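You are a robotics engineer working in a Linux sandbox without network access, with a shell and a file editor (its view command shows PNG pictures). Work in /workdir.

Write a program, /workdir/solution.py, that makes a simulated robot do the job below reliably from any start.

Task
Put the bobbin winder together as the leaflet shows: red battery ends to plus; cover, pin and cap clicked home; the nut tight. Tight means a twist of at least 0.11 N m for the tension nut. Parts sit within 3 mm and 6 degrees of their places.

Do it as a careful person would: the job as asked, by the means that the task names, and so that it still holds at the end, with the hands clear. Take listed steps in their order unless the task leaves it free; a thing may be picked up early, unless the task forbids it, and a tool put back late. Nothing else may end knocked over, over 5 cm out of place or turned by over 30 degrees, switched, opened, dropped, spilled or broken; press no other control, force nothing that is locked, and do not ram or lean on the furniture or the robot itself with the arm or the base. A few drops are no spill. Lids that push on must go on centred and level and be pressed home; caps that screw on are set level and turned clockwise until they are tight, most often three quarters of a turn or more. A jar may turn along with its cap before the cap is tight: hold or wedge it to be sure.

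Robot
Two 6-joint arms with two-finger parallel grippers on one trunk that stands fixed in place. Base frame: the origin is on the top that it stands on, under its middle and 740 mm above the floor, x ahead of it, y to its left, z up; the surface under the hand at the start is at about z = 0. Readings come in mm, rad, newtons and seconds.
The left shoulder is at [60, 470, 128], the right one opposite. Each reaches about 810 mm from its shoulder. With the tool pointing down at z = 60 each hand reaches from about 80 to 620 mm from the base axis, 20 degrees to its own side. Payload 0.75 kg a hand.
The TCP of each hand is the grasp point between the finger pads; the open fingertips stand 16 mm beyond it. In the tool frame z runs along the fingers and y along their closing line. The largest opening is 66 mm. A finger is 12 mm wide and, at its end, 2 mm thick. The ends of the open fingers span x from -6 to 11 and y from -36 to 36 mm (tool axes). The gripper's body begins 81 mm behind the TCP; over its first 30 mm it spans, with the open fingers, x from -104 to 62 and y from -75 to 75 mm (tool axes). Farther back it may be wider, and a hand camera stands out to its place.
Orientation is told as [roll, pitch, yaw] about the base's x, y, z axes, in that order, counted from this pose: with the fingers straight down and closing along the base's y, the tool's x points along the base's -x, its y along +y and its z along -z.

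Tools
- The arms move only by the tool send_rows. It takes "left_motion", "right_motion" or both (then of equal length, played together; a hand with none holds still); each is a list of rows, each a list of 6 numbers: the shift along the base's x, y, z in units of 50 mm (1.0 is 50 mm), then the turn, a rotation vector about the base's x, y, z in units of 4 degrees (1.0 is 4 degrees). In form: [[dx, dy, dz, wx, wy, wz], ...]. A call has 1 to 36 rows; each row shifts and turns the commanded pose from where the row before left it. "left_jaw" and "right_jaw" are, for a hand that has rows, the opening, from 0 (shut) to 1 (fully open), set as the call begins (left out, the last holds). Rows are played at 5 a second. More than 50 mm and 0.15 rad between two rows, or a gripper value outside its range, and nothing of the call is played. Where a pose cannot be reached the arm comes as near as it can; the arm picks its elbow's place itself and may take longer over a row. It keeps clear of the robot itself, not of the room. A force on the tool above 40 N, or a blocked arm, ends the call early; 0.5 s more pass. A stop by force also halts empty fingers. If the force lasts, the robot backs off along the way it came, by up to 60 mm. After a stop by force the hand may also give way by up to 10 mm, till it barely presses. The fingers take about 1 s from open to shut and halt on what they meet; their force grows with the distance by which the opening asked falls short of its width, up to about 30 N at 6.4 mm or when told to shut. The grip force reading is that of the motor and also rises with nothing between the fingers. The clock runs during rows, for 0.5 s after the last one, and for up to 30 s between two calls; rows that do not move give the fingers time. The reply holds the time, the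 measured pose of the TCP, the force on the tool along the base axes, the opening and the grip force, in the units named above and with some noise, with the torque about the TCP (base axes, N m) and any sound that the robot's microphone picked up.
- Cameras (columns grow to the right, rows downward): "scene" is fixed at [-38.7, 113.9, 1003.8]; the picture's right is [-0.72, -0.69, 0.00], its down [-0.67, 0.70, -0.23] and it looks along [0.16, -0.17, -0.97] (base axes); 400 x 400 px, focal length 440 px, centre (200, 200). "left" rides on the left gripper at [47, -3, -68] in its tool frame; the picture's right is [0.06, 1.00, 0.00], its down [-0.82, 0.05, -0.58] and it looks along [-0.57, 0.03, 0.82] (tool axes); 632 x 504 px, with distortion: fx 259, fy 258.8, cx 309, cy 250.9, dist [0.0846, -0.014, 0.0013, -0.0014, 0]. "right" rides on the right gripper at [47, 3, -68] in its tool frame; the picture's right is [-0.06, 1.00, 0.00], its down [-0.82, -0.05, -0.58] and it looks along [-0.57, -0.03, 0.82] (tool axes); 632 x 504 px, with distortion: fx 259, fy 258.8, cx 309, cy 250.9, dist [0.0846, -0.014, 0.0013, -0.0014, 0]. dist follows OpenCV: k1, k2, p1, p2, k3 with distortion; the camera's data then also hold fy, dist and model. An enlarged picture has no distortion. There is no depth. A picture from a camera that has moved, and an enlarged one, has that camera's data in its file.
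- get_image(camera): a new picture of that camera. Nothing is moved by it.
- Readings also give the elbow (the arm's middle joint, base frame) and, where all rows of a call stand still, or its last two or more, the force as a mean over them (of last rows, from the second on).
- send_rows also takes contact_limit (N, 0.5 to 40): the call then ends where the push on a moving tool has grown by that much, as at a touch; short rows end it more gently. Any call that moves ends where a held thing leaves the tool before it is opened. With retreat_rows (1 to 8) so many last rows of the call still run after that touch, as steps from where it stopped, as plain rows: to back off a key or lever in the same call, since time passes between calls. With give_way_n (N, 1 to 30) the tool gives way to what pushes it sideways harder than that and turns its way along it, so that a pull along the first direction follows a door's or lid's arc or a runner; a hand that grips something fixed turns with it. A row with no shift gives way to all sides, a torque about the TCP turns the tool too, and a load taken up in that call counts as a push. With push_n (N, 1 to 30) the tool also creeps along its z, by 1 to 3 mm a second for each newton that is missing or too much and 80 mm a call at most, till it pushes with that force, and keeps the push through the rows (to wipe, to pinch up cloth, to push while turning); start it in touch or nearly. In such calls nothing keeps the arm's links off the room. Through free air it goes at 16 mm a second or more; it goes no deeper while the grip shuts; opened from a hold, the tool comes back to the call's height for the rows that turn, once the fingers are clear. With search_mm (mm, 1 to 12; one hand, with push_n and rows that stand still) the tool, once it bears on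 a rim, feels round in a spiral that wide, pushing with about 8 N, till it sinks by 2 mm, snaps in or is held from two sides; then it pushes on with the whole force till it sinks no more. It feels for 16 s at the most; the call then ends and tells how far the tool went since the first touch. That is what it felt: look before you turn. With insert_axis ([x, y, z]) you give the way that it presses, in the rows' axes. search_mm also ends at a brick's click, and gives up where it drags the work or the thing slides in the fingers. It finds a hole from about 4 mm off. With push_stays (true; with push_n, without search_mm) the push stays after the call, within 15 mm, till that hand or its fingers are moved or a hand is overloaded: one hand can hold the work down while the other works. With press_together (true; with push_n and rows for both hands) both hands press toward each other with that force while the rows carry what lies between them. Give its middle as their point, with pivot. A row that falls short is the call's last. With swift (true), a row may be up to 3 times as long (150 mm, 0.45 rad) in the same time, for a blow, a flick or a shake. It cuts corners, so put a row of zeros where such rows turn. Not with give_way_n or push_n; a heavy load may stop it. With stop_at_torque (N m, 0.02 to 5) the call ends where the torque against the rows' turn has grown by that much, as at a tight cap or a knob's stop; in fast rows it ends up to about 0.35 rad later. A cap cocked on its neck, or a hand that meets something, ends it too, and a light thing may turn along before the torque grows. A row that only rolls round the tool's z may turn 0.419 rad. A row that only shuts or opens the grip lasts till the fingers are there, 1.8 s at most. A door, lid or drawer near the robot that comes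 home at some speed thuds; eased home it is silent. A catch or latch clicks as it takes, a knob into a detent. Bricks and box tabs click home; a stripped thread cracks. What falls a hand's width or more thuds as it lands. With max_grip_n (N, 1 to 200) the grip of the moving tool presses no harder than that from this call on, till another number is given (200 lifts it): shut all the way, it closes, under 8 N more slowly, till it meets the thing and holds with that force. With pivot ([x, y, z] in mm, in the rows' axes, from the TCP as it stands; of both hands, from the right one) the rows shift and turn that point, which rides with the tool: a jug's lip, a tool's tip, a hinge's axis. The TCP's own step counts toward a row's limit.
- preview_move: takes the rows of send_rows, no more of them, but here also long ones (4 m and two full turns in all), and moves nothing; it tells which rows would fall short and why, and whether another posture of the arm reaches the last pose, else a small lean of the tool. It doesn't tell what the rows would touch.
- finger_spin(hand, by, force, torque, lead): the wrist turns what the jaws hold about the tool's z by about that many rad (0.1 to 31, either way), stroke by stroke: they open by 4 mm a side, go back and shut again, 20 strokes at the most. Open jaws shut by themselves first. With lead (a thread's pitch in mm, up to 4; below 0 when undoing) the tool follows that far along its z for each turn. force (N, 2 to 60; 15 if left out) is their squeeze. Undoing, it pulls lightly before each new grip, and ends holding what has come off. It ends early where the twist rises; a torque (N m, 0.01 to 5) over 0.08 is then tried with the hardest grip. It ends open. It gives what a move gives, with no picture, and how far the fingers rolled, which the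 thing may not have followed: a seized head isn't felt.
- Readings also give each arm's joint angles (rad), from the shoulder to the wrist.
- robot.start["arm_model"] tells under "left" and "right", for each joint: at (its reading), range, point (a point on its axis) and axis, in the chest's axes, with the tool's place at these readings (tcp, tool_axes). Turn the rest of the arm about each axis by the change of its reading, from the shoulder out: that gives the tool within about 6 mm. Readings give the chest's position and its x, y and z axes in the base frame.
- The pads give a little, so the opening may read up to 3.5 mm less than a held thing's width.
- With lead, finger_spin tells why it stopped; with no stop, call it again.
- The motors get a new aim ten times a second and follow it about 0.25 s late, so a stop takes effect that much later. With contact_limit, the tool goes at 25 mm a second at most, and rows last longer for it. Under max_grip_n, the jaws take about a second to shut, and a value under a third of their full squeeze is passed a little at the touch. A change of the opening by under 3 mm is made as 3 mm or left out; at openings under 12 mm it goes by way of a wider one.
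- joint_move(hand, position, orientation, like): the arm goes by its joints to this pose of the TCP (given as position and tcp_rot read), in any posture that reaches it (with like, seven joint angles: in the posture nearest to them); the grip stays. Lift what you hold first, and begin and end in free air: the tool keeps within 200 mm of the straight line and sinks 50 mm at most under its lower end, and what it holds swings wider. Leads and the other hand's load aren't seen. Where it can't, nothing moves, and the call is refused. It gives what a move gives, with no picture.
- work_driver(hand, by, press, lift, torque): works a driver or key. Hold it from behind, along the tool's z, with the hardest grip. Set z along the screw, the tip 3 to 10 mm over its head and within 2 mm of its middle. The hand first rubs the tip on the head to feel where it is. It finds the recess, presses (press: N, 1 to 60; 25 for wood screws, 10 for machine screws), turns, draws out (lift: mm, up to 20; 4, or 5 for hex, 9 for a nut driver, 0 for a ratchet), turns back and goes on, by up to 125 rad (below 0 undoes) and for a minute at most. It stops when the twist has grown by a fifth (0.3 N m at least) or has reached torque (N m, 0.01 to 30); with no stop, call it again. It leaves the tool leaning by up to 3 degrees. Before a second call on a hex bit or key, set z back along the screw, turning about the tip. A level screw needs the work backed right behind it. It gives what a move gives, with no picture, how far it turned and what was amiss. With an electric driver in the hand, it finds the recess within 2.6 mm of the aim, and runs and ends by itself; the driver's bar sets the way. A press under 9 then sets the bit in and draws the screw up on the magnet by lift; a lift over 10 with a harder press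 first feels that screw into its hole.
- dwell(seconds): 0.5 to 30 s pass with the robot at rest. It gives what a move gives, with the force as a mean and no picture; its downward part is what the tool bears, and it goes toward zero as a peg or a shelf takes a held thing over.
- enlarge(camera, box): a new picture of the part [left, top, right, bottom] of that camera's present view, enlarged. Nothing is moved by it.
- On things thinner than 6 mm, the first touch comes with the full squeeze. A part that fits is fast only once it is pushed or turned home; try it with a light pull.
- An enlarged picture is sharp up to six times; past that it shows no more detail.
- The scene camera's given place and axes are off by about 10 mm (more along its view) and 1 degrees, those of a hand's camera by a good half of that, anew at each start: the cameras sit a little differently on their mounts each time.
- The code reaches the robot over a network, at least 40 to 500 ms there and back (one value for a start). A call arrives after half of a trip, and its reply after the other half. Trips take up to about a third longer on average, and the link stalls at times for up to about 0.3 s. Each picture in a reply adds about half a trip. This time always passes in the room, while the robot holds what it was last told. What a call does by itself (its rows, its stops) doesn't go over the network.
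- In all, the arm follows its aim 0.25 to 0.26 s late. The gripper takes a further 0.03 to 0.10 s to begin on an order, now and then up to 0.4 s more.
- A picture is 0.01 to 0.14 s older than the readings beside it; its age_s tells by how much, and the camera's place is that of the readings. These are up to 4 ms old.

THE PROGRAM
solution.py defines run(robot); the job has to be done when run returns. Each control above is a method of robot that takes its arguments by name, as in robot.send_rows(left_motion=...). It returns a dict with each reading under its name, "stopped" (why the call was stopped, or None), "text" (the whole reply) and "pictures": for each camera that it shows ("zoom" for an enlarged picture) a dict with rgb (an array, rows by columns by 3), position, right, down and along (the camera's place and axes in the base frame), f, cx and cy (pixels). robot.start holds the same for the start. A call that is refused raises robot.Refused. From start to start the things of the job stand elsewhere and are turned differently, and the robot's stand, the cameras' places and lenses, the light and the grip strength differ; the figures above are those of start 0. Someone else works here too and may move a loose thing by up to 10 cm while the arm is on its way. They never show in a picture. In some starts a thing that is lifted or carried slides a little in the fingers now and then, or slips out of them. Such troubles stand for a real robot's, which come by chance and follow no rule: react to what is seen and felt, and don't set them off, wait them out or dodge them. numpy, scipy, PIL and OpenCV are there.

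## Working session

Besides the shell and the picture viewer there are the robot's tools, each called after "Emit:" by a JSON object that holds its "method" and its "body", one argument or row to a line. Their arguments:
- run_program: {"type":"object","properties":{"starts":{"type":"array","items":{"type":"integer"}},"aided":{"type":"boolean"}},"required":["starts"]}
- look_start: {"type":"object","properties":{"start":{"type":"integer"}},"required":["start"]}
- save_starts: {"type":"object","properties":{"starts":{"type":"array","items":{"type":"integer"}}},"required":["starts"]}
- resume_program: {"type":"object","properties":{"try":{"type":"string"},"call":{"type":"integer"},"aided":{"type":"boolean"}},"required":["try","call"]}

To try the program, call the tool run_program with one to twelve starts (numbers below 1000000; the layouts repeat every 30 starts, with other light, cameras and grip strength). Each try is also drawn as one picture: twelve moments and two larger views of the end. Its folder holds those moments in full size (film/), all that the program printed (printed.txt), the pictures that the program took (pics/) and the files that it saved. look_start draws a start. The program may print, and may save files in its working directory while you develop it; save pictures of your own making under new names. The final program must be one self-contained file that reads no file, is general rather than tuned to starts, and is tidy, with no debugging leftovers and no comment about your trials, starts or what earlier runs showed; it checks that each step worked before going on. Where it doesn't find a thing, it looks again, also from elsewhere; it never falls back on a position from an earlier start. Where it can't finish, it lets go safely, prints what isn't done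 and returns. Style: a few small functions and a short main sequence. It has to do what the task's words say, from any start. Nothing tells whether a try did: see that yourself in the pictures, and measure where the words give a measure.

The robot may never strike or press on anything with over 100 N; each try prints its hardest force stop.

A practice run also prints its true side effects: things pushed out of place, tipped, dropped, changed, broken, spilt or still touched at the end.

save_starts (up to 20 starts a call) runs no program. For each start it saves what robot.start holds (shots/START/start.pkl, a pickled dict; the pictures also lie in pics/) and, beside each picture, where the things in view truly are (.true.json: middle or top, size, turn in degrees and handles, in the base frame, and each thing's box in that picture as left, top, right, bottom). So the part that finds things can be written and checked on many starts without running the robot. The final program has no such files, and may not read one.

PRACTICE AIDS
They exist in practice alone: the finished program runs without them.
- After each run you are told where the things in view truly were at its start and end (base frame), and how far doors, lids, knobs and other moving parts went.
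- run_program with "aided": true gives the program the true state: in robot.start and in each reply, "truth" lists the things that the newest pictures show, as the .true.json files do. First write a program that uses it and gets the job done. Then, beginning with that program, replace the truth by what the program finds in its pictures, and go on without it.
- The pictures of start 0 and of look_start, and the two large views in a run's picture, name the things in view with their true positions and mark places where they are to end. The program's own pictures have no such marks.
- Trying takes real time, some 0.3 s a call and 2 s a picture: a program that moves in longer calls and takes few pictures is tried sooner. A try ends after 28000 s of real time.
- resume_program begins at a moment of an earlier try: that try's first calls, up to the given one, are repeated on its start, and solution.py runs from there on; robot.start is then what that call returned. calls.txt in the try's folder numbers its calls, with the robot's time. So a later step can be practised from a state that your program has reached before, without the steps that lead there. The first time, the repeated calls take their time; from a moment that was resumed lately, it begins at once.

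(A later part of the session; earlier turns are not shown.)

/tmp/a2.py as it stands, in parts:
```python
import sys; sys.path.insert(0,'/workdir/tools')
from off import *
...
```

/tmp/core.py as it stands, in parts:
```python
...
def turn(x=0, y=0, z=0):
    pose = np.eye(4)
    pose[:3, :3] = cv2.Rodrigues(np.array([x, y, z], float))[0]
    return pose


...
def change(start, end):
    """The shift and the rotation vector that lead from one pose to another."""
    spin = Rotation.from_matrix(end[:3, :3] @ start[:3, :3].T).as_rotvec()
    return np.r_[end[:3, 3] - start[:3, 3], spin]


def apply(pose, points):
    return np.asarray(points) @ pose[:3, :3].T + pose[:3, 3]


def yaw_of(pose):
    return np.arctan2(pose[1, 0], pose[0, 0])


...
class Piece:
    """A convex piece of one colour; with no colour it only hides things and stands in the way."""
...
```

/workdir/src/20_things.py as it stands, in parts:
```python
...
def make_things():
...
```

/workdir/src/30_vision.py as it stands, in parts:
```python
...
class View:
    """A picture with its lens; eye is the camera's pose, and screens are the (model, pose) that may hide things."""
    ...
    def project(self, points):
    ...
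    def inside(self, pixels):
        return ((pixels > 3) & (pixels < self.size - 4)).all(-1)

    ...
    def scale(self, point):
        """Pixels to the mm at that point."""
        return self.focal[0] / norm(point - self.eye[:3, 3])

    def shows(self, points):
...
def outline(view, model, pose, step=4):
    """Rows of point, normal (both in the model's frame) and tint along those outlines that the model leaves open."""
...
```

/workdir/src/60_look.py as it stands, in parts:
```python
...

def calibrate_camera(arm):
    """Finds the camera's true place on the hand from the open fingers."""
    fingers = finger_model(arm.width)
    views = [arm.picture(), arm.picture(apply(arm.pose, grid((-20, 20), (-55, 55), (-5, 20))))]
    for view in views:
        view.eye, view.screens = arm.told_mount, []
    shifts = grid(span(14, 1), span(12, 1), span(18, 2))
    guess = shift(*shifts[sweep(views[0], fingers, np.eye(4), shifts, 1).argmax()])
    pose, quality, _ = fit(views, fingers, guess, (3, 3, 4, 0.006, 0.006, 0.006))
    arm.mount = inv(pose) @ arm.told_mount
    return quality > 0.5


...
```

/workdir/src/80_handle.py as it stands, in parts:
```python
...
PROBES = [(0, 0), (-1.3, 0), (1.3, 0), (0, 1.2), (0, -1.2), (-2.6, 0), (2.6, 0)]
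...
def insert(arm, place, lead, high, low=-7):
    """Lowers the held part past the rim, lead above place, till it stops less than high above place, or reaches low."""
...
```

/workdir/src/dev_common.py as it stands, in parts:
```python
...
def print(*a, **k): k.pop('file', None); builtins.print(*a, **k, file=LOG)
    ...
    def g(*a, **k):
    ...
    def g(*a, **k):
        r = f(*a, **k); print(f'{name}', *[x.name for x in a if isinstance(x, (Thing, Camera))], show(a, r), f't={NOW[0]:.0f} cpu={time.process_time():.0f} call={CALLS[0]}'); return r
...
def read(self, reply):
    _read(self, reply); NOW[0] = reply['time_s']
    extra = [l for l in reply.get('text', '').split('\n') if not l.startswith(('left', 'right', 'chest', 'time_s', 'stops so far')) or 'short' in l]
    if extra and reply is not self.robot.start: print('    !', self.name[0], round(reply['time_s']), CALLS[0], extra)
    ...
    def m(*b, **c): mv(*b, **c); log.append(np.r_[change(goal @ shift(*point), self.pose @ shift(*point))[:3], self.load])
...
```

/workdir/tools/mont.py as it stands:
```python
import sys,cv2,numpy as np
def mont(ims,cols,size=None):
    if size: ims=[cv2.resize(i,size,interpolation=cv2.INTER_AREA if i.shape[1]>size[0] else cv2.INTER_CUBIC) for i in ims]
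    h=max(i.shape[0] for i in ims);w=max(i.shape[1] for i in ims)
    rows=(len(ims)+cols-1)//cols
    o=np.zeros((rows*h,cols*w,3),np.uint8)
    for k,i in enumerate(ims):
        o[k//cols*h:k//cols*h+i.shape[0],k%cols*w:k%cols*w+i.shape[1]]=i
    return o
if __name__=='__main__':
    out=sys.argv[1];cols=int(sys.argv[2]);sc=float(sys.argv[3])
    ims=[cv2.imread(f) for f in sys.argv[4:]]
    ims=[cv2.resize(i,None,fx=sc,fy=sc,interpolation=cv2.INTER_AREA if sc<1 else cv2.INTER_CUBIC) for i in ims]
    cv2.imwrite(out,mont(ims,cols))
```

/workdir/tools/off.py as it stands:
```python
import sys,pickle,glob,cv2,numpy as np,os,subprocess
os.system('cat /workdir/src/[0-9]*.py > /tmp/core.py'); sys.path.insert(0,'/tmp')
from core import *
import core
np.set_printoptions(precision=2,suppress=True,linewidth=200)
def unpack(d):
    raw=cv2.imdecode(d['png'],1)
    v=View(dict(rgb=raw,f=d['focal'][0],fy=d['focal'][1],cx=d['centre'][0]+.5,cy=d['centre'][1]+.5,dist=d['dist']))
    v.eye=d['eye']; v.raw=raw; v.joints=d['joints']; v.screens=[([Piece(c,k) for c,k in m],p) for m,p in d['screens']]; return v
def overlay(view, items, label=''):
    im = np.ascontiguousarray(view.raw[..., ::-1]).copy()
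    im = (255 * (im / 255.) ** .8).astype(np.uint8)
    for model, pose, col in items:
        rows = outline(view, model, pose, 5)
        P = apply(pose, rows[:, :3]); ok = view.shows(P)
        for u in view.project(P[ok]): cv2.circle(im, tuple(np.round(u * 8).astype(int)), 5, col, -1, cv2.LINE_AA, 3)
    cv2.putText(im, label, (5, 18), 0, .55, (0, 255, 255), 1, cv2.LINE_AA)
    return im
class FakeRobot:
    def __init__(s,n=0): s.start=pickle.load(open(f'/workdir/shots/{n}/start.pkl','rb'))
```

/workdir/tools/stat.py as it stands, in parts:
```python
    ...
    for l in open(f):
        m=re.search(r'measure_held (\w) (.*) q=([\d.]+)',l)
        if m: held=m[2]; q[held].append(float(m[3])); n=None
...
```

View /tmp/m.png

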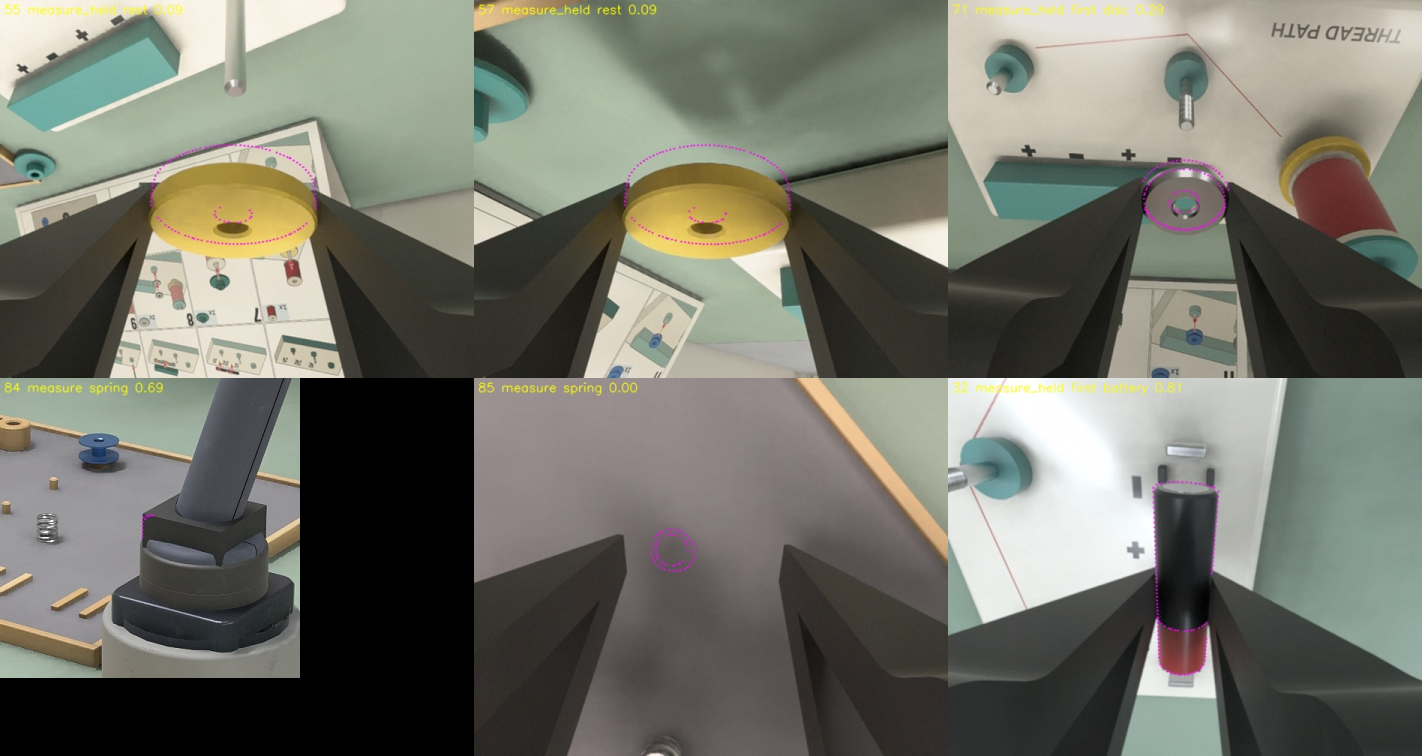

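```bash
cd /workdir && cat /tmp/a2.py | head -30; cat > tools/off2.py <<'E'
"""offline helpers: loads the core source and saved fits"""
import glob,pickle,sys,numpy as np,cv2
src=''.join(open(f).read() for f in sorted(glob.glob('/workdir/src/[0-9]*.py')))
exec(src,globals())
np.set_printoptions(precision=2,suppress=True,linewidth=200)
TH=make_things(); _P={}
def piece(c,k):
    key=(c,k.tobytes())
    if key not in _P: _P[key]=Piece(c,k)
    return _P[key]
def unpack(d):
    v=View.__new__(View); v.raw=cv2.imdecode(d['png'],1); v.rgb=cv2.GaussianBlur(v.raw.astype(np.float32),(0,0),0.6)
    v.size=np.array(v.raw.shape[1::-1]); v.focal,v.centre,v.distortion,v.eye,v.joints=d['focal'],d['centre'],d['dist'],d['eye'],d['joints']
    v.screens=[([piece(c,k) for c,k in m],p) for m,p in d['screens']]; return v
def load(f):
    d=pickle.load(open(f,'rb')); d['views']=[unpack(v) for v in d['views']]; return d
def overlay(view,items,label='',hide=True):
    im=np.ascontiguousarray(view.raw[...,::-1]).copy(); im=(255*(im/255.)**.8).astype(np.uint8)
    for model,pose,col in items:
        rows=outline(view,model,pose,5); P=apply(pose,rows[:,:3]); ok=view.shows(P) if hide else view.inside(view.project(P))
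        for u in view.project(P[ok]): cv2.circle(im,tuple(np.round(u*8).astype(int)),6,col,-1,cv2.LINE_AA,3)
    cv2.putText(im,label,(5,18),0,.55,(0,255,255),1,cv2.LINE_AA); return im
sys.path.insert(0,'/workdir/tools'); from mont import mont
E
cat > /tmp/h1.py <<'E'
exec(open('/workdir/tools/off2.py').read())
for r in sorted(glob.glob('/workdir/runs/028_start*')):
    o={'left':[],'right':[]}
    for f in sorted(glob.glob(r+'/f*.pkl')):
        d=pickle.load(open(f,'rb'))
        if d['kind']=='calibrate_camera': print(r[-2:],d['arm'],round(d['q'],2),change(np.eye(4),d['pose'])*(1,1,1,57,57,57))
        if d['kind']!='measure_held' or d['q']<0.5 or d['thing'] in('pin','spool','cover'): continue
        th=TH[d['thing']]; g=inv(d['tool'])@d['pose']; p=apply(g,(0,0,th.bite))
        lean=np.degrees(np.arccos(-d['tool'][2,2]))
        if lean<8: o[d['arm']].append(f"{d['thing'][-4:]}({p[0]:.1f},{p[1]:.1f},{p[2]:.1f})")
    for a in o: print('   ',a[0],*o[a])
E
python /tmp/h1.py
```

```text
import sys; sys.path.insert(0,'/workdir/tools')
from off import *
from mont import mont
T=make_things(); ims=[]
for x in sys.argv[1:]:
    d=pickle.load(open(f'/workdir/runs/{x}.pkl','rb')); v=unpack(d['views'][-1]); m=T[d['thing'] or 'body'].model
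    im=(255*(v.raw[...,::-1]/255.)**.8).astype(np.uint8).copy()
    P,pix,out,w=find_edges(v,m,d['pose'],2); U=v.project(apply(d['pose'],P)); miss=((U-pix)*out).sum(1)
    for u,ww,mm in zip(U,w,miss): cv2.circle(im,tuple(np.round(u*8).astype(int)),8,(0,255,0) if ww>.7 and abs(mm)<1.2 else (0,255,255) if ww>.7 else (255,0,0),-1,cv2.LINE_AA,3)
    c=U.mean(0).astype(int); h=int(np.ptp(U,axis=0).max()*.6)+5
    im=cv2.getRectSubPix(im,(2*h,2*h),(float(c[0]),float(c[1]))); ims.append(cv2.resize(im,(480,480),interpolation=cv2.INTER_CUBIC))
cv2.imwrite('/workdir/view/a.png',mont(ims,3))
30 right 0.99 [-3.43 -4.91  2.68  0.2  -0.46 -0.23]
30 left 1.0 [-2.39  2.88 -4.27 -0.26 -0.7   0.48]
    l tery(3.4,0.1,10.8)
    r tery(4.6,-0.1,10.6) tery(2.9,0.1,10.5)
31 right 1.0 [-4.52 -0.35 11.29 -0.14 -0.44  0.43]
31 left 1.0 [-7.27 -1.75 -4.06  0.02 -0.25  0.16]
    l tery(2.6,0.0,10.0) rest(2.3,0.0,12.3) disc(1.6,-0.1,14.5) ring(2.1,0.1,12.5) nut(0.3,0.1,9.9) bbin(2.8,0.1,10.1)
    r tery(4.0,0.2,9.6) rest(2.2,0.0,12.3) disc(1.6,-0.0,12.8) ring(1.6,0.8,10.6) nut(2.5,0.0,10.2) bbin(2.7,-0.0,8.9)
32 right 1.0 [-5.33 -1.64  6.9  -0.14 -0.41  0.1 ]
32 left 0.99 [ 3.09  1.45  2.96  0.16 -0.49 -0.31]
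    l tery(2.3,0.1,11.4) tery(2.5,0.0,11.6) cap(4.0,0.2,11.7) disc(1.7,0.2,10.7) ring(2.4,0.0,13.7) nut(-0.2,0.3,9.8) bbin(3.2,0.2,10.7) bbin(3.0,0.2,11.1)
    r ring(2.8,0.0,9.1) nut(2.4,-0.1,9.7) bbin(2.8,-0.1,7.8)
33 right 0.96 [ 2.34 -3.42 -3.29 -0.26 -0.58  0.24]
33 left 1.0 [ 2.06 -0.27 -3.59 -0.14 -0.69  0.38]
    l tery(2.3,0.7,14.3) tery(3.5,0.2,11.0) tery(4.7,0.1,10.3) cap(0.9,0.1,9.7) disc(3.5,0.1,10.9) disc(3.0,0.2,10.1) nut(0.7,0.0,9.7) bbin(2.6,0.1,10.8)
    r tery(3.7,-0.0,9.8) nut(1.8,-0.0,9.6) bbin(3.8,0.0,8.4)
34 right 0.97 [-1.69 -6.55  3.21  0.08 -0.48 -0.01]
34 left 0.98 [  0.22   7.64 -10.71  -0.15  -0.55   0.31]
    l tery(2.9,-0.1,9.4) tery(3.9,-0.1,8.5) disc(1.6,0.1,11.3) disc(1.4,0.1,14.4) ring(1.1,-0.1,10.0) nut(0.3,-0.0,9.3) bbin(2.6,0.0,10.3)
    r tery(5.1,-0.0,11.8) tery(3.8,0.1,9.9) cap(3.2,-0.1,11.9) ring(3.8,0.5,10.7) nut(4.3,-0.0,9.4) bbin(4.0,-0.1,8.5)
35 right 0.92 [-0.59  4.7   4.58 -0.05 -0.35 -0.04]
35 left 0.99 [-10.19   1.01   3.44   0.28  -0.59  -0.28]
    l tery(2.5,0.1,10.4) tery(2.3,0.1,10.7) rest(2.9,0.1,12.2) cap(-0.6,0.2,11.1) disc(1.3,0.1,14.0) ring(-0.8,0.2,11.4) nut(-0.4,0.0,9.4) bbin(0.5,0.1,10.7)
    r ring(2.6,0.2,10.8) nut(3.7,0.0,8.8) bbin(4.4,0.0,7.8)
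36 right 0.99 [-6.45 -6.95  0.5   0.21 -0.15 -0.08]
36 left 0.96 [ 3.82 -2.95  1.3  -0.2  -0.33  0.27]
    l rest(2.9,0.1,12.3) cap(2.6,0.1,10.3) disc(3.0,0.1,14.4) ring(-0.2,0.8,14.4) nut(-0.2,0.1,9.1) bbin(2.9,0.2,10.1)
    r cap(2.3,-0.2,11.0) disc(2.3,-0.3,12.6) ring(2.0,-0.0,10.9) nut(3.2,-0.2,9.0) bbin(1.9,-0.2,8.7)
37 right 0.94 [-4.91 -2.32  4.9   0.02 -0.4  -0.14]
37 left 1.0 [-4.78  0.72 17.95 -0.37 -0.3   0.7 ]
    l tery(4.1,-0.0,10.4) tery(3.3,-0.0,9.6) cap(2.8,0.0,10.8) disc(4.9,0.6,12.1) disc(3.3,-0.0,9.0) ring(2.3,0.5,12.1) nut(0.7,-0.0,7.7)
    r tery(3.2,-0.0,10.9) tery(2.7,-0.0,10.5) ring(1.9,-0.2,12.6) nut(2.4,-0.0,9.7) bbin(3.3,-0.2,7.0)
38 right 0.98 [ 2.99  6.65 -6.6   0.1  -0.81 -0.01]
38 left 0.98 [-7.17 -5.03  7.62  0.01 -0.46  0.34]
    l tery(2.5,-0.1,10.4) tery(3.3,0.1,10.1) cap(0.5,0.0,10.1) disc(0.2,-0.0,12.0) nut(0.1,0.0,9.7) bbin(1.9,-0.0,11.0)
    r tery(3.8,-0.2,11.9) tery(3.0,-0.1,10.5) nut(3.2,-0.2,10.2) bbin(2.3,-0.1,10.2)
39 right 0.99 [ 2.72 -0.1   6.07  0.17 -0.67 -0.59]
39 left 0.97 [  8.51   0.52 -10.86   0.05  -0.93   0.57]
    l tery(2.6,0.1,11.8) tery(3.8,-0.1,15.7) cap(1.9,-0.0,10.2) disc(1.0,-0.0,10.7) disc(1.6,-0.0,10.5) nut(-0.9,-0.1,10.1)
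    r tery(3.4,0.2,10.9) nut(3.7,0.1,8.4) bbin(1.8,0.0,9.4)
40 right 0.99 [-5.47  0.26  3.41  0.28 -0.28 -0.57]
40 left 0.95 [ 4.03 -7.59 -6.89 -0.05 -0.66  0.17]
    l tery(3.8,0.3,10.3) tery(3.8,0.3,10.4) tery(3.6,0.2,10.7) tery(2.6,0.2,11.7) tery(2.2,0.3,9.4) cap(2.1,0.1,12.1) disc(2.3,0.3,9.1) ring(1.1,0.5,9.2) nut(-0.4,0.1,10.3) bbin(2.9,0.1,13.0)
    r cap(4.8,0.0,8.2) ring(2.2,0.2,13.2) nut(2.1,-0.1,15.0) bbin(2.4,-0.1,9.4)
41 right 1.0 [-0.81  4.11 -1.94 -0.15 -0.39  0.18]
41 left 0.96 [ 9.03  1.63  0.65  0.26 -0.59  0.04]
    l tery(3.4,-0.1,11.6) rest(4.6,-0.1,12.4) cap(4.5,-0.1,10.1) disc(3.3,-0.0,14.5) ring(2.0,-0.2,11.4) nut(1.1,-0.1,9.5) bbin(3.8,-0.0,12.7)
    r tery(2.9,-0.1,11.5) disc(2.1,-0.0,12.3) ring(1.3,0.3,14.2) nut(3.4,-0.0,11.1) bbin(2.8,-0.1,8.8)
```

```bash
cd /workdir && cat > /tmp/h2.py <<'E'
exec(open('/workdir/tools/off2.py').read())
ims=[]
fs=[f for f in sorted(glob.glob('/workdir/runs/028_start*/f*.pkl'))]
k=0
for f in fs:
    d=pickle.load(open(f,'rb'))
    if d['kind']=='measure_held' and d['thing']=='spool' and d['arm']=='left' and d['pose'][2,3]>100:
        v=unpack(d['views'][-1]); g=inv(d['tool'])@d['pose']
        print(f[-16:],round(d['q'],2),'top',apply(g,(0,0,56)),'tilt about y',np.degrees(np.arctan2(-g[0,2],-g[2,2])).round(1),'x',np.degrees(np.arctan2(-g[1,2],-g[2,2])).round(1),'world tilt',np.degrees(np.arccos(d['pose'][2,2])).round(1))
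        im=overlay(v,[(TH['spool'].model,d['pose'],(255,0,255))]); u=v.project(apply(d['pose'],(0,0,4)))
        im=cv2.resize(cv2.getRectSubPix(im,(180,110),(float(u[0]),float(u[1])-25)),None,fx=2,fy=2,interpolation=cv2.INTER_CUBIC); cv2.putText(im,f[-11:-4],(5,18),0,.55,(0,0,0),1); ims.append(im)
cv2.imwrite('/tmp/m.png',mont(ims,4))
E
python /tmp/h2.py
```

```text
start31/f068.pkl 0.76 top [ 2.94  0.05 -4.97] tilt about y -1.3 x 0.0 world tilt 0.7
start32/f066.pkl 0.67 top [ 2.84  0.13 -5.53] tilt about y -0.9 x -0.0 world tilt 0.4
start33/f067.pkl 0.68 top [ 3.07  0.1  -4.91] tilt about y -0.5 x 0.1 world tilt 0.9
start34/f071.pkl 0.62 top [ 0.98 -0.11 -3.71] tilt about y 8.8 x 0.6 world tilt 0.7
start34/f073.pkl 0.61 top [ 1.08 -0.18 -3.97] tilt about y 8.7 x 0.4 world tilt 0.7
start34/f077.pkl 0.64 top [ 1.18 -0.19 -4.04] tilt about y 9.5 x 0.1 world tilt 0.7
start34/f079.pkl 0.6 top [ 1.   -0.17 -3.87] tilt about y 8.8 x 0.3 world tilt 0.7
start34/f083.pkl 0.77 top [ 3.02 -0.09 -4.16] tilt about y -10.4 x 0.1 world tilt 0.7
start35/f063.pkl 0.74 top [ 2.82  0.1  -5.4 ] tilt about y -1.0 x -0.1 world tilt 0.9
start36/f061.pkl 0.72 top [ 0.61  0.07 -4.72] tilt about y 9.0 x 0.1 world tilt 0.8
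start37/f064.pkl 0.78 top [ 2.65 -0.03 -5.46] tilt about y -0.5 x -0.0 world tilt 0.6
start38/f065.pkl 0.72 top [ 2.33  0.1  -4.73] tilt about y -1.0 x -0.1 world tilt 1.0
start39/f066.pkl 0.74 top [ 4.13 -0.12 -5.25] tilt about y -18.6 x 0.1 world tilt 1.6
start40/f063.pkl 0.66 top [ 1.45  0.27 -4.87] tilt about y -0.4 x -0.1 world tilt 0.3
start41/f065.pkl 0.75 top [ 3.32 -0.18 -7.23] tilt about y -0.4 x 0.3 world tilt 0.2
```

View /tmp/m.png

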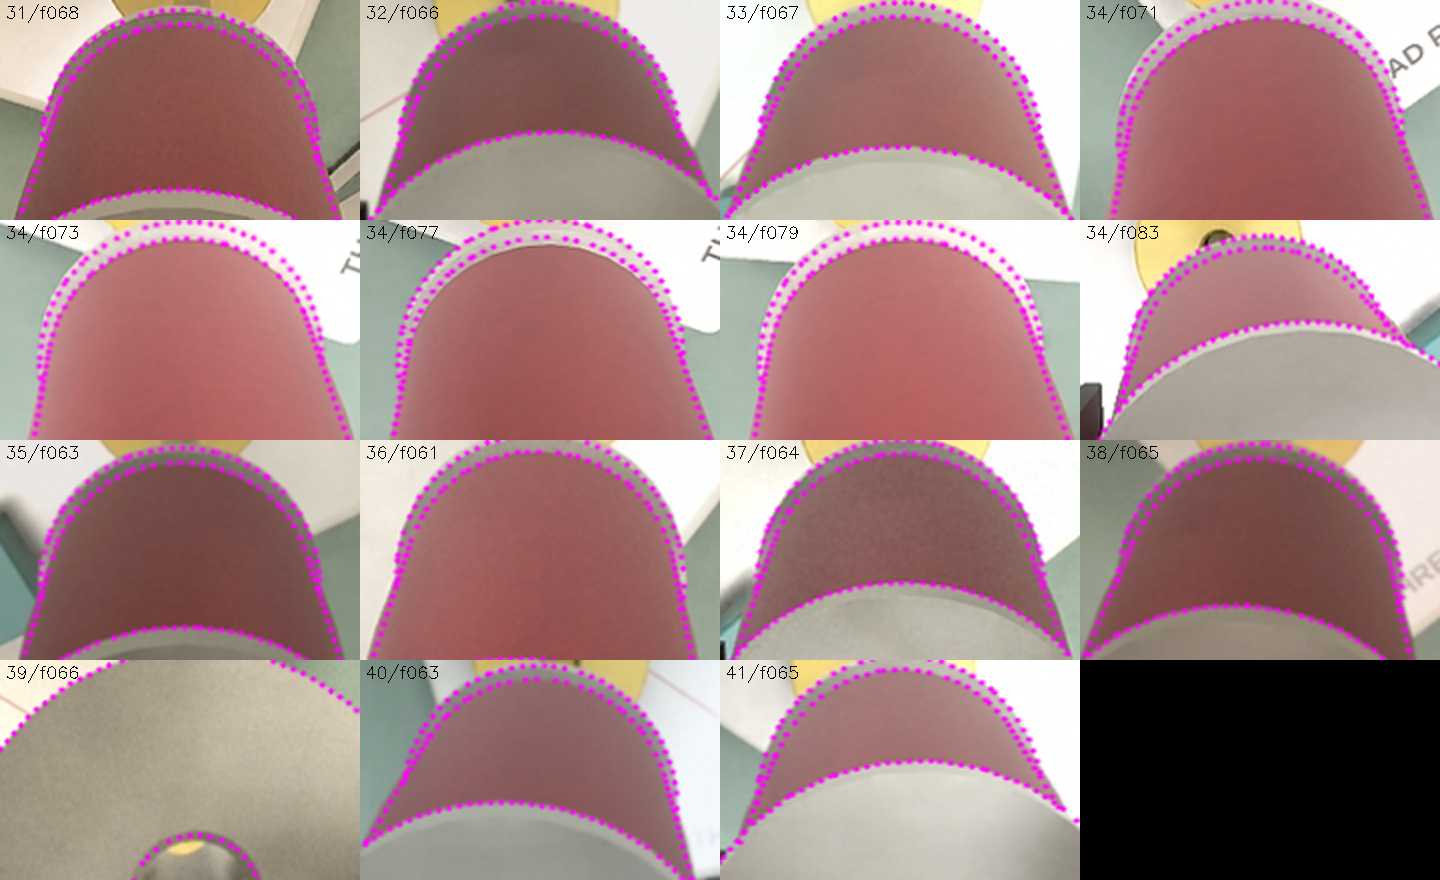

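```bash
cd /workdir && cat > tools/probes.py <<'E'
import sys,re,glob
part=sys.argv[1]; least=int(sys.argv[2]); tail=int(sys.argv[3])
for f in sorted(sum([glob.glob(f'/workdir/runs/{r}_start*/log.txt') for r in sys.argv[4:]],[])):
    L=open(f).read().split('\n')
    for i,l in enumerate(L):
        if 'measure_held l' in l and part in l and 'measure_body' in L[i+1]:
            j=i+2; out=[]
            while L[j].startswith('    '):
                if L[j].startswith('    lower'): out.append('     '+' '.join(L[j].split()[2:][-tail:]))
                elif 'press' in L[j]: out.append(L[j])
                j+=1
            if sum('press' not in o for o in out)>=least:
                lean=[x for x in L[:i] if x.startswith('take')][-1].split('lean')[1].split()[0]
                print(f.split('/')[3],'lean',lean,l[:6],l.split('q=')[1],'| body',L[i+1].split('q=')[1].split(' d=')[0]); print(*out,sep='\n'); print('   ',L[j][:110])
E
python tools/probes.py cover 1 4 028 | cut -c1-200
```

```text
028_start30 lean 20   [051 0.89 at (68.2,206,90.4) tilt 0.5 d=(-0.4,-0.6,4.3,-0.2,0.1,0.7) | body 0.85 at (120.4,205.1,0.4) tilt 0.2
     (0.7,-0.7,7.0|2) (0.6,-1.1,5.9|8) (0.6,-1.7,3.6|7) (1.1,-2.3,1.3|10)
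    press 8 [ 1.32 -2.66  0.11] [1.6, -1.0, 16.2]
    press 12 [ 1.32 -2.66  0.01] [1.5, -0.7, 27.9]
    press 16 [ 1.3  -2.81 -0.34] [-0.1, 3.3, 31.7]
    SETBACK the left arm cannot go straight there
028_start30 lean 29   [054 0.93 at (68,202.6,92.4) tilt 1.2 d=(1.9,-0.5,10.2,0.4,1.4,-0.1) | body 0.92 at (121.3,205.1,0.5) tilt 0.2
     (0.6,-0.8,6.8|2) (0.4,-0.1,4.8|3) (0.6,-0.2,2.1|3) (0.7,-0.5,0.6|10)
    press 8 [ 1.11 -0.94 -0.48] [0.3, -1.8, 20.4]
      [056] measure l cover q=0.89 at (67.6,204.9,36.8) tilt 0.2 d=(0.3,-0.2,0.1,0,0,0.2)
028_start31 lean 0   [049 0.86 at (254.2,68.7,90.8) tilt 0.2 d=(0.8,0.2,9.6,0,-0.1,0.2) | body 0.88 at (277.6,117.6,0.2) tilt 0.6
     (0.1,-0.2,3.5|2) (-0.4,-0.3,2.0|3) (-0.2,-0.8,0.8|7) (-0.2,-1.0,0.4|12)
    press 8 [-0.73 -0.77 -0.27] [-1.6, 0.3, 19.2]
      [051] measure l cover q=0.94 at (254.8,69.3,36.8) tilt 0.6 d=(0.4,-0.3,0.1,0,0,0.2)
028_start32 lean 0   [049 0.91 at (309.4,147.5,87.9) tilt 0.6 d=(-0.6,-0.7,5.6,0.2,0.4,0) | body 0.91 at (262.3,171.7,-0.2) tilt 0.2
     (-0.3,-0.5,11.1|2) (-0.4,-0.2,9.6|2) (-0.7,0.0,7.6|6) (-0.6,-0.1,7.2|12)
     (0.2,-0.2,11.7|2) (-0.1,0.7,9.6|1) (-0.1,0.8,8.4|2) (0.0,0.2,7.1|14)
     (-0.1,-0.0,11.5|2) (0.5,-0.5,10.2|2) (0.4,-0.5,8.1|2) (0.5,-0.7,7.1|12)
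     (-0.2,0.5,10.8|2) (-0.3,0.4,9.1|3) (-0.1,0.1,7.8|3) (0.3,-0.6,7.1|13)
     (-0.4,0.4,7.8|2) (-0.3,0.0,4.8|3) (-0.4,0.1,2.0|2) (-0.0,-0.2,1.1|9)
    press 8 [0.93 0.1  0.02] [0.0, -1.0, 18.6]
      [051] measure l cover q=0.94 at (309.6,146.4,35.9) tilt 0.2 d=(-0.5,0.2,0.1,0,0,0)
028_start33 lean 0   [050 0.87 at (244.1,199.7,92.8) tilt 0.2 d=(-2,-0.9,7.3,0.1,0.5,-0.1) | body 0.88 at (194.2,212.5,1.6) tilt 0.2
     (0.7,-0.6,10.6|2) (0.6,0.1,9.3|5) (1.0,-1.0,8.4|3) (1.5,-1.2,7.8|14)
     (0.2,0.6,11.3|3) (0.5,0.2,9.7|3) (0.6,0.1,8.1|3) (0.8,-0.6,6.2|11)
     (0.2,0.5,11.2|2) (0.8,-0.2,9.5|3) (0.6,-0.1,8.6|6) (0.8,-0.3,8.1|17)
     (0.5,-0.2,11.1|3) (0.6,-0.3,9.6|3) (0.5,-0.4,8.1|4) (0.5,-0.3,7.9|19)
     (1.6,-2.1,1.5|6) (1.6,-1.9,0.5|7) (2.1,-2.2,-0.4|10) (2.2,-2.4,-0.6|16)
    press 8 [ 2.87 -1.35 -0.8 ] [0.9, -0.1, 16.4]
    press 12 [ 2.97 -1.75 -1.39] [0.4, 2.4, 22.6]
      [052] measure l cover q=1.00 at (245.6,199.6,37.8) tilt 0.2 d=(-0.8,-0.3,0,0,0,-0.4)
028_start34 lean 0   [052 0.96 at (246.5,190.1,93.1) tilt 0.4 d=(-2.4,-1,10.8,0.3,0.2,-0.3) | body 0.92 at (219.4,140.4,0.8) tilt 0.6
     (-0.2,-0.1,12.4|1) (0.2,0.0,11.5|2) (0.1,-0.1,9.3|5) (0.1,-0.1,8.8|6)
     (0.6,0.2,11.0|2) (0.2,0.3,9.3|2) (0.5,-0.2,8.3|5) (0.5,-0.2,6.6|13)
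     (0.0,0.6,12.3|2) (0.2,0.3,11.3|2) (0.3,0.4,10.0|2) (0.4,0.3,8.8|7)
     (0.3,0.4,11.0|2) (0.6,0.4,9.4|2) (0.6,0.4,9.0|6) (0.4,0.2,7.9|16)
     (0.2,0.6,9.4|2) (0.8,0.2,7.9|5) (1.0,0.4,6.4|6) (1.3,0.5,4.5|14)
     (0.7,0.8,13.6|3) (0.9,0.5,12.4|2) (0.6,1.1,10.7|3) (0.6,0.8,10.6|7)
     (0.9,0.2,13.8|1) (0.7,0.1,12.5|2) (0.8,0.5,11.0|3) (1.1,0.0,10.0|7)
    SETBACK the cover does not go into its seat
028_start34 lean 0   [054 0.98 at (246.3,190.4,92.2) tilt 5.2 d=(-3,-1.4,10.2,0,-5.4,0.2) | body 0.94 at (219.5,140.6,0.4) tilt 0.6
     (0.1,-0.5,5.3|2) (-0.4,-0.4,2.6|5) (-0.1,-0.9,1.5|7) (-0.0,-0.9,1.1|13)
    press 8 [-0.68 -0.79 -0.1 ] [-1.7, -0.5, 18.1]
      [056] measure l cover q=1.00 at (244.3,188.9,36.9) tilt 0.6 d=(-0.3,-0.7,0.1,0,0,0.1)
028_start35 lean 0   [042 0.96 at (345.3,172.8,90.3) tilt 0.7 d=(-0.3,0.1,4.4,0,0.2,0.2) | body 0.92 at (310.9,212.2,0.7) tilt 0.2
     (-0.1,-1.2,2.9|2) (-0.3,-1.0,1.3|5) (0.2,-1.4,1.1|8) (0.6,-1.8,0.5|15)
      [044] measure l cover q=0.96 at (346.8,172.1,36.9) tilt 0.2 d=(0.1,0.1,0,0,0,-0.3)
028_start36 lean 0   [044 0.96 at (261.1,64.5,89.7) tilt 1.0 d=(0.1,-0.4,0.1,0.7,0.2,0.2) | body 0.93 at (228.6,106.3,0) tilt 0.4
     (-0.5,1.1,10.7|2) (-0.5,0.5,9.0|1) (-0.7,1.0,7.5|5) (-0.7,1.0,7.3|12)
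     (0.3,-0.0,17.6|2) (0.5,-0.2,14.8|2) (0.4,-0.5,13.5|2) (0.4,-0.6,12.0|7)
     (-0.6,0.5,12.3|2) (-0.5,-0.1,9.8|2) (-0.2,-0.5,7.7|3) (-0.2,-0.5,7.4|16)
     (-0.1,-0.2,12.3|2) (0.1,-0.5,11.0|3) (-0.0,0.2,8.9|3) (-0.0,-0.0,7.5|7)
     (-0.1,1.3,6.8|3) (-0.1,0.8,3.8|2) (0.1,0.3,2.0|3) (-0.1,0.1,1.0|12)
    press 8 [1.11 0.37 0.09] [1.4, -1.3, 21.9]
      [046] measure l cover q=1.00 at (262.4,64.4,36.3) tilt 0.4 d=(-0.2,0.5,0.1,0,0,-0.3)
028_start37 lean 0   [047 0.87 at (209.2,143.5,90.1) tilt 0.4 d=(-2.3,0.8,0.7,0,0.2,0.3) | body 0.98 at (180.6,188.6,0.2) tilt 0.3
     (-0.4,0.4,10.5|2) (-0.3,0.4,9.0|2) (-0.3,0.5,7.8|6) (0.2,-0.7,7.5|16)
     (0.0,-0.2,11.7|3) (0.5,-0.8,9.9|3) (0.2,-0.9,8.5|3) (0.0,-1.0,7.4|13)
     (1.1,0.1,8.1|1) (1.0,0.1,4.1|2) (1.0,0.2,1.9|8) (1.2,0.1,1.4|15)
    press 8 [ 1.15 -0.62  0.2 ] [1.4, -1.8, 21.0]
      [049] measure l cover q=0.96 at (212.5,145,36.5) tilt 0.3 d=(-0.2,-0.3,0.1,0,0,0.1)
028_start38 lean 0   [048 0.92 at (174.2,254.1,91.3) tilt 0.2 d=(-0.2,-0.6,1.3,0,0.2,-0.1) | body 0.90 at (196.4,205.3,0.2) tilt 0.0
     (0.4,-1.0,7.4|3) (0.4,-0.9,4.2|4) (0.3,-1.2,1.8|2) (0.9,-1.7,0.5|10)
    press 8 [ 0.87 -1.7   0.2 ] [-0.1, -1.5, 15.7]
    press 12 [ 0.35 -1.45 -0.71] [-1.2, 0.1, 24.3]
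      [050] measure l cover q=1.00 at (172.7,253.6,36.3) tilt 0.0 d=(0.2,-0.3,0.1,0,0,-0.1)
028_start39 lean 0   [051 0.95 at (176,171.4,91.5) tilt 0.2 d=(0.5,0.6,9.8,0.1,0.4,0.3) | body 0.85 at (156.7,220.8,0.2) tilt 0.3
     (-0.4,-0.2,7.0|3) (-0.3,-0.2,4.3|3) (-0.8,-0.2,2.1|5) (-0.6,-0.3,1.3|14)
    press 8 [-1.21 -0.27  0.04] [0.3, -2.3, 21.7]
      [053] measure l cover q=0.98 at (178.4,171.2,36.3) tilt 0.3 d=(0.4,0.1,0.1,0,0,0.1)
028_start40 lean 0   [046 0.98 at (256.8,220.6,87.3) tilt 0.5 d=(0,-0.1,0.4,-0.2,0.5,-0.2) | body 0.89 at (250.3,164.8,0.1) tilt 0.3
     (-0.0,-0.1,10.6|5) (1.0,-0.0,8.8|6) (1.8,-0.1,6.7|8) (1.9,-0.2,6.3|16)
     (0.4,-0.2,8.4|5) (0.8,-0.2,7.0|7) (0.6,0.3,3.4|6) (0.7,-0.3,2.6|15)
    press 8 [1.52 0.65 2.39] [1.3, -0.2, 17.0]
    press 12 [1.51 1.47 1.39] [-0.3, 3.1, 30.8]
      [048] measure l cover q=1.00 at (258.9,217.8,36.2) tilt 0.3 d=(0,-0.2,0.1,0,0,0.1)
028_start41 lean 0   [046 0.90 at (189.7,167.7,90.8) tilt 0.6 d=(-0.2,0.2,11.8,0.1,0.6,0.3) | body 0.91 at (218.8,121.9,-0.2) tilt 0.3
     (0.4,0.0,1.3|2) (0.5,0.1,0.7|6) (0.3,0.1,-0.6|6) (0.6,0.2,-1.4|11)
    press 8 [ 0.74  0.44 -1.58] [0.0, 1.3, 18.1]
    press 12 [ 0.59  1.02 -2.54] [0.0, 3.7, 26.3]
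      [048] measure l cover q=0.96 at (189.6,167.3,36.1) tilt 0.3 d=(-0.3,-0.3,0.1,0,0,0.5)
```

```bash
cd /workdir && python tools/probes.py "second disc" 2 3 028 | cut -c1-200;  python tools/probes.py "spring" 2 3 028 | cut -c1-200; python tools/probes.py "cap" 2 3 028 | cut -c1-200
```

```text
028_start31 lean 0   [082 0.95 at (270.3,151.1,124.3) tilt 1.0 d=(-0.6,1,-0.4,-0.9,0,0) | body 0.77 at (277.8,117.4,-0.5) tilt 0.4
     (-0.3,0.3,37.9|3) (-0.3,-0.1,34.8|2) (-0.1,-0.2,34.3|8)
     (-0.3,0.2,38.1|2) (-0.2,-0.0,35.3|3) (0.1,-0.2,34.4|8)
     (-0.3,0.1,38.7|2) (-0.2,-0.1,35.3|3) (-0.7,0.2,34.1|9)
     (-1.5,-0.4,8.3|2) (-1.3,-0.5,4.9|2) (-1.6,-0.4,2.4|3)
      [084] measure l second disc q=0.84 at (268.8,151.3,49.5) tilt 0.4 d=(-0.1,-1.2,0,0,0,0)
028_start32 lean 10   [080 0.77 at (228.6,165.3,124.3) tilt 0.1 d=(0.4,0.2,0.2,0.1,0.1,0) | body 0.71 at (262.7,171.1,0.4) tilt 0.1
     (0.2,-0.9,33.3|2) (0.4,-0.7,32.3|5) (0.5,-0.4,31.9|9)
     (-0.7,-0.6,35.2|3) (-0.2,-0.6,34.2|3) (-0.6,-0.5,33.1|7)
     (-0.3,-0.1,10.5|3) (-0.4,-0.2,7.2|4) (-0.5,-0.1,4.1|3)
      [082] measure l second disc q=0.72 at (228.4,164.7,50.2) tilt 0.1 d=(0.3,-0.4,-0.1,0,0,0)
028_start39 lean 0   [078 0.92 at (127,234.9,124.5) tilt 0.8 d=(0.4,0.7,0.4,0.2,0.2,0) | body 0.96 at (157.3,220.9,0.3) tilt 0.2
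     (0.4,0.1,37.6|3) (0.6,-0.5,34.8|2) (0.6,-1.0,33.0|8)
     (-0.2,-0.2,34.3|2) (-0.1,-0.3,32.7|3) (-0.1,-0.1,32.0|8)
     (-0.5,-0.1,35.4|2) (-0.5,0.1,34.0|2) (-0.4,0.1,33.0|8)
     (-0.8,-0.5,10.3|3) (-0.6,-0.8,6.6|2) (-0.9,-1.0,4.8|2)
      [080] measure l second disc q=0.86 at (126.6,236.8,50.2) tilt 0.2 d=(-0.6,-0.6,-0.1,0,0,0)
028_start31 lean 0   [088 0.70 at (269,152.1,119) tilt 0.7 d=(-0.3,0.2,0.1,0,0.1,0) | body 0.78 at (277.6,117.9,-0.5) tilt 0.2
     (-0.6,0.4,27.8|3) (-0.6,0.2,27.5|4) (-1.1,-0.3,26.8|7)
     (-0.0,-0.1,29.5|3) (-0.0,-0.6,28.1|5) (0.1,-0.6,28.1|9)
     (-1.3,0.5,-2.2|2) (-1.2,0.2,-2.4|9) (-0.8,-0.1,-3.3|12)
      [090] measure l spring q=0.89 at (270.1,151.7,53.4) tilt 0.2 d=(0.8,0.2,0,0,0,0)
028_start32 lean 0   [086 0.60 at (228.4,165.8,121.2) tilt 0.1 d=(0.1,-0.2,0.4,0,0,0) | body 0.81 at (262.4,171.5,0.4) tilt 0.2
     (-0.0,0.5,30.7|2) (0.1,0.2,29.0|4) (0.2,-0.0,28.8|7)
     (0.5,0.2,29.1|3) (0.8,-0.6,28.5|6) (0.8,-1.4,27.4|12)
     (2.3,2.1,-0.7|4) (2.5,2.0,-1.3|9) (2.4,1.7,-2.2|11)
      [088] measure l spring q=0.65 at (227.3,164.1,54.3) tilt 0.2 d=(1.3,-0.5,0,0,0,0)
028_start40 lean 0   [083 0.70 at (267.4,136.9,125.9) tilt 1.0 d=(0.1,0.7,1.6,0,-0.1,0) | body 0.95 at (250.5,165.2,0.7) tilt 0.4
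     (0.3,-0.4,28.5|6) (1.1,-0.6,28.0|4) (1.3,-1.3,26.0|10)
     (-1.0,1.2,27.6|2) (-0.4,0.8,26.4|3) (-0.5,0.1,25.7|9)
     (-0.9,-0.8,-1.8|3) (-0.9,-0.9,-2.4|9) (-0.7,-1.3,-2.8|10)
      [085] measure l spring q=0.72 at (267.1,136.5,54.5) tilt 0.4 d=(-1.3,0.8,0,0,0,0)
028_start34 lean 10   [089 0.84 at (140.5,122.1,172.8) tilt 0.4 d=(-0.3,-0.4,0.1,0.6,-0.3,0) | body 0.94 at (219.7,141,-0.8) tilt 0.5
     (0.6,-0.5,21.9|3) (0.5,-0.4,20.7|6) (0.6,-0.9,20.7|7)
     (0.1,0.5,21.5|2) (0.2,0.5,20.7|5) (0.8,-0.4,20.4|9)
     (0.8,-0.2,21.3|1) (0.7,-0.3,20.7|5) (0.9,-1.0,20.4|8)
     (0.4,-0.2,21.2|3) (0.6,-0.6,20.6|6) (0.8,-0.9,20.5|8)
     (0.2,0.6,20.8|3) (0.3,-0.1,20.6|6) (0.4,-1.0,20.5|8)
     (0.9,0.3,1.2|3) (1.2,-1.1,0.8|10) (0.7,-1.9,0.0|13)
      [091] measure l cap q=0.88 at (140.9,119.7,112.9) tilt 4.6 d=(1.6,-0.2,0.6,-0.4,4.2,0)
```

```bash
cd /workdir && cat > /tmp/c1.py <<'E'
exec(open('/workdir/tools/off2.py').read())
import re
part=sys.argv[1]; H=float(sys.argv[2])
for f in sorted(glob.glob('/workdir/runs/028_start*/log.txt')):
    L=open(f).read().split('\n')
    for i,l in enumerate(L):
        if 'measure_held l' in l and part in l and 'measure_body' in L[i+1]:
            dh=pickle.load(open(f[:-7]+'f'+l[3:6]+'.pkl','rb')); db=pickle.load(open(f[:-7]+'f'+L[i+1][3:6]+'.pkl','rb'))
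            ty=yaw_of(db['tool']); by=yaw_of(db['pose']); j=i+2; out=[]
            g=inv(dh['tool'])@dh['pose']
            for k in range(7):
                if not L[j].startswith('    lower'): break
                a=np.array([[float(x) for x in re.findall(r'-?[\d.]+',s)] for s in L[j].split()[2:]]); j+=1
                m=np.nonzero(a[:,2]>H)[0][-1] if (a[:,2]>H).any() else 0
                w=apply(turn(z=ty),(*PROBES[k],0))+(*a[m,:2],0)
                fr=by if part=='cover' else ty
                b=apply(turn(z=-fr),w); out.append(f"({b[0]:.1f},{b[1]:.1f}){'ok' if a[-1,2]<H-5 else 'X%.0f'%a[-1,2]}")
            print(f.split('/')[3][-2:],'tool-body yaw',round(np.degrees(ty-by))%360,'grip',g[:3,3],np.degrees(yaw_of(g)).round(1),*out)
E
python /tmp/c1.py cover 8.2; for p in "first disc:38" "second disc:34" spring:30 spool:77 cap:21 rest:84; do echo $p; python /tmp/c1.py "${p%:*}" ${p#*:} | sed 's/tool-body.*\] *[-0-9.]*//' | tr '\n' ';'; echo; done
```

```text
30 tool-body yaw 180 grip [-38.64   0.62  37.74] 179.2 (-1.2,0.6)ok
30 tool-body yaw 0 grip [-4.31  0.12 19.75] -179.9 (-0.8,0.2)ok
31 tool-body yaw 0 grip [ 1.86  0.06 19.99] 179.9 (0.0,0.1)ok
32 tool-body yaw 180 grip [ 2.63  0.12 21.49] -179.9 (0.1,-0.4)X7 (0.5,0.2)X7 (-0.7,0.3)X7 (-0.5,-1.3)X7 (-0.6,1.0)ok
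33 tool-body yaw 180 grip [ 3.89  0.11 20.22] -179.9 (1.4,0.3)X8 (1.4,0.5)X6 (-0.9,0.5)X8 (0.6,-0.9)X8 (0.5,1.1)ok
34 tool-body yaw 0 grip [ 4.09  0.   20.41] -179.7 (0.1,-0.1)X9 (-0.9,-0.4)X7 (1.8,0.1)X9 (0.7,1.4)X8 (0.4,-0.7)X4 (-1.8,0.5)X11 (3.6,-0.4)X10
34 tool-body yaw 0 grip [ 3.35  0.22 20.28] 179.9 (-0.1,-0.3)ok
35 tool-body yaw 180 grip [ 1.05  0.02 20.4 ] 179.8 (0.9,0.4)ok
36 tool-body yaw 180 grip [ 2.65  0.33 21.29] 179.8 (-0.5,-0.5)X7 (1.9,0.4)X12 (-1.2,-0.5)X7 (-0.2,-1.2)X8 (-0.8,1.5)ok
37 tool-body yaw 0 grip [ 4.81 -0.02 21.16] 179.8 (-0.4,-0.3)X8 (-0.4,0.3)X7 (1.0,1.0)ok
38 tool-body yaw 0 grip [ 1.85  0.05 20.97] -179.9 (-0.8,-0.6)ok
39 tool-body yaw 180 grip [ 1.1  -0.09 21.52] 179.8 (0.3,-0.2)ok
40 tool-body yaw 180 grip [ 0.33  0.19 21.54] -179.8 (0.8,-0.6)X6 (1.5,-0.4)ok
41 tool-body yaw 0 grip [ 3.54 -0.05 20.07] 179.6 (0.3,0.1)ok
first disc:38
31  (0.0,-0.1)ok;32  (0.9,0.3)ok;33  (-0.1,-0.3)ok;34  (-0.2,-0.6)ok;35  (0.1,0.1)ok;36  (0.0,0.4)ok;37  (-0.4,0.2)ok;38  (-1.0,0.4)ok;39  (-0.1,0.3)ok;40  (0.9,0.9)ok;41  (0.0,-0.2)ok;
second disc:34
31  (-0.2,0.0)X34 (-1.4,-0.2)X34 (1.2,0.7)X34 (-0.0,1.5)ok;32  (-0.2,-0.9)X32 (-1.7,-0.5)X33 (0.3,-0.1)ok;33  (-0.4,-0.2)ok;34  (-0.4,0.2)ok;35  (0.0,0.0)ok;36  (-0.3,-0.2)ok;37  (-0.6,-0.4)ok;38  (0.3,-0.7)ok;39  (0.1,-0.8)X33 (-1.6,-0.0)X32 (0.9,0.3)X33 (-0.3,1.5)ok;40  (-0.2,-0.7)ok;41  (-0.2,-0.7)ok;
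spring:30
31  (0.0,0.2)X27 (-1.1,0.2)X28 (1.6,-0.7)ok;32  (0.4,0.3)X29 (-1.4,0.3)X27 (1.9,0.7)ok;33  (-0.3,-0.1)ok;34  (-0.1,-0.1)ok;35  (0.8,0.3)ok;36  (-0.2,-0.0)ok;37  (0.6,1.1)ok;38  (0.6,0.0)ok;39  (-0.4,-0.3)ok;40  (0.0,-0.4)X26 (-1.9,1.1)X26 (0.7,-0.3)ok;41  (-0.9,0.3)ok;
spool:77
31  (-0.1,-0.3)ok;32  (0.3,-0.3)ok;33  (0.1,-0.2)ok;34  (-0.4,-0.7)X77 (-0.6,-0.4)X77 (0.7,-0.4)X77 (-0.6,1.5)X77 (-0.5,-1.4)X77 (-2.2,0.2)X77 (2.0,-0.4)X77;34  (-0.3,-0.5)X77 (-1.3,-0.0)X77 (0.9,-0.5)X77 (-0.4,0.9)X77 (0.2,-1.8)X77 (-2.2,-0.2)X78 (3.2,-0.5)X78;34  (0.6,0.7)X77 (-1.9,-1.4)X77 (1.5,-1.0)X77 (0.0,1.4)X77 (0.3,-1.1)X77 (-2.6,-0.7)X77 (2.5,-1.0)X77;34  (0.3,-0.8)X77 (-1.4,-0.4)X78 (1.7,-0.1)X78 (-0.3,0.5)X77 (0.3,-2.0)X77 (-2.4,-1.1)X77 (2.6,-0.9)X78;34  (0.3,-0.3)X77 (-1.7,0.4)X77 (0.9,0.1)X77 (0.0,0.9)ok;35  (0.2,0.4)ok;36  (-0.1,0.7)ok;37  (0.0,-0.1)ok;38  (-0.3,-0.4)ok;39  (-1.0,0.4)ok;40  (-1.0,-0.1)ok;41  (0.4,-0.3)ok;
cap:21
31  (0.5,0.2)ok;32 ;33 ;34  (-0.2,-0.8)X21 (-0.8,0.1)X20 (1.4,-0.8)X20 (-0.0,0.8)X20 (0.3,-1.6)X20;35  (-0.5,0.1)ok;36  (-0.1,0.0)ok;37 ;38  (-0.5,-0.4)ok;39 ;40  (-0.4,0.0)ok;41  (0.3,0.6)ok;
rest:84
31  (0.2,0.1)ok;32  (0.6,0.1)ok;33  (-1.0,-0.1)ok;34  (0.0,-0.3)ok;35  (0.5,0.7)ok;36  (0.8,-0.2)ok;37  (0.5,0.7)ok;38  (-0.6,-0.3)ok;39  (0.1,-0.0)ok;40  (0.8,0.3)ok;41  (0.1,0.1)ok;
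```

```bash
cd /workdir && cat > /tmp/h3.py <<'E'
exec(open('/workdir/tools/off2.py').read())
ims=[]
for x in sys.argv[1:]:
    d=load(f'/workdir/runs/{x}.pkl'); v=d['views'][-1]; th=TH[d['thing'] or 'body']; g=inv(d['tool'])@d['pose']
    print(x,d['thing'],round(d['q'],2),apply(g,(0,0,th.bite)),'guess',apply(inv(d['tool'])@d['guess'],(0,0,th.bite)),'scale',v.scale(d['pose'][:3,3]).round(1))
    U=v.project(apply(d['pose'],th.corners)); c=(U.min(0)+U.max(0))/2; h=int(np.ptp(U,axis=0).max()*.65)+5; k=350/(2*h)
    im=cv2.resize(cv2.getRectSubPix(np.ascontiguousarray((255*(v.raw[...,::-1]/255.)**.8).astype(np.uint8)),(2*h,2*h),(float(c[0]),float(c[1]))),(350,350),interpolation=cv2.INTER_CUBIC)
    rows=outline(v,th.model,d['pose'],4); P=apply(d['pose'],rows[:,:3])
    for u in v.project(P[v.shows(P)]): cv2.circle(im,tuple(np.round(((u-c+h)*k-.5)*8).astype(int)),6,(255,0,255),-1,cv2.LINE_AA,3)
    cv2.putText(im,x[-7:],(5,18),0,.55,(0,255,255),1); ims.append(im)
cv2.imwrite('/tmp/m.png',mont(ims,4))
E
python /tmp/h3.py 028_start31/f082 028_start39/f078 028_start32/f080 028_start37/f078 028_start31/f088 028_start32/f086 028_start40/f083 028_start34/f089
```

```text
028_start31/f082 second disc 0.95 [ 1.56 -0.08 14.46] guess [ 0.98 -1.14 14.09] scale 4.5
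028_start39/f078 second disc 0.92 [ 1.56 -0.04 10.49] guess [ 2.   -0.74 10.88] scale 4.5
028_start32/f080 second disc 0.77 [ 3.39  0.17 11.94] guess [ 3.78 -0.01 12.19] scale 4.5
028_start37/f078 second disc 0.92 [ 3.71 -1.86 76.6 ] guess [ 3.6  -2.32 76.53] scale 4.5
028_start31/f088 spring 0.7 [ 2.11  0.08 12.46] guess [ 1.81 -0.16 12.58] scale 4.2
028_start32/f086 spring 0.6 [ 2.37  0.   13.72] guess [ 2.51  0.18 14.1 ] scale 4.2
028_start40/f083 spring 0.7 [1.14 0.54 9.24] guess [ 1.19 -0.17 10.87] scale 4.3
028_start34/f089 cap 0.84 [ 2.2   0.01 11.67] guess [ 1.9   0.5  11.87] scale 4.3
```

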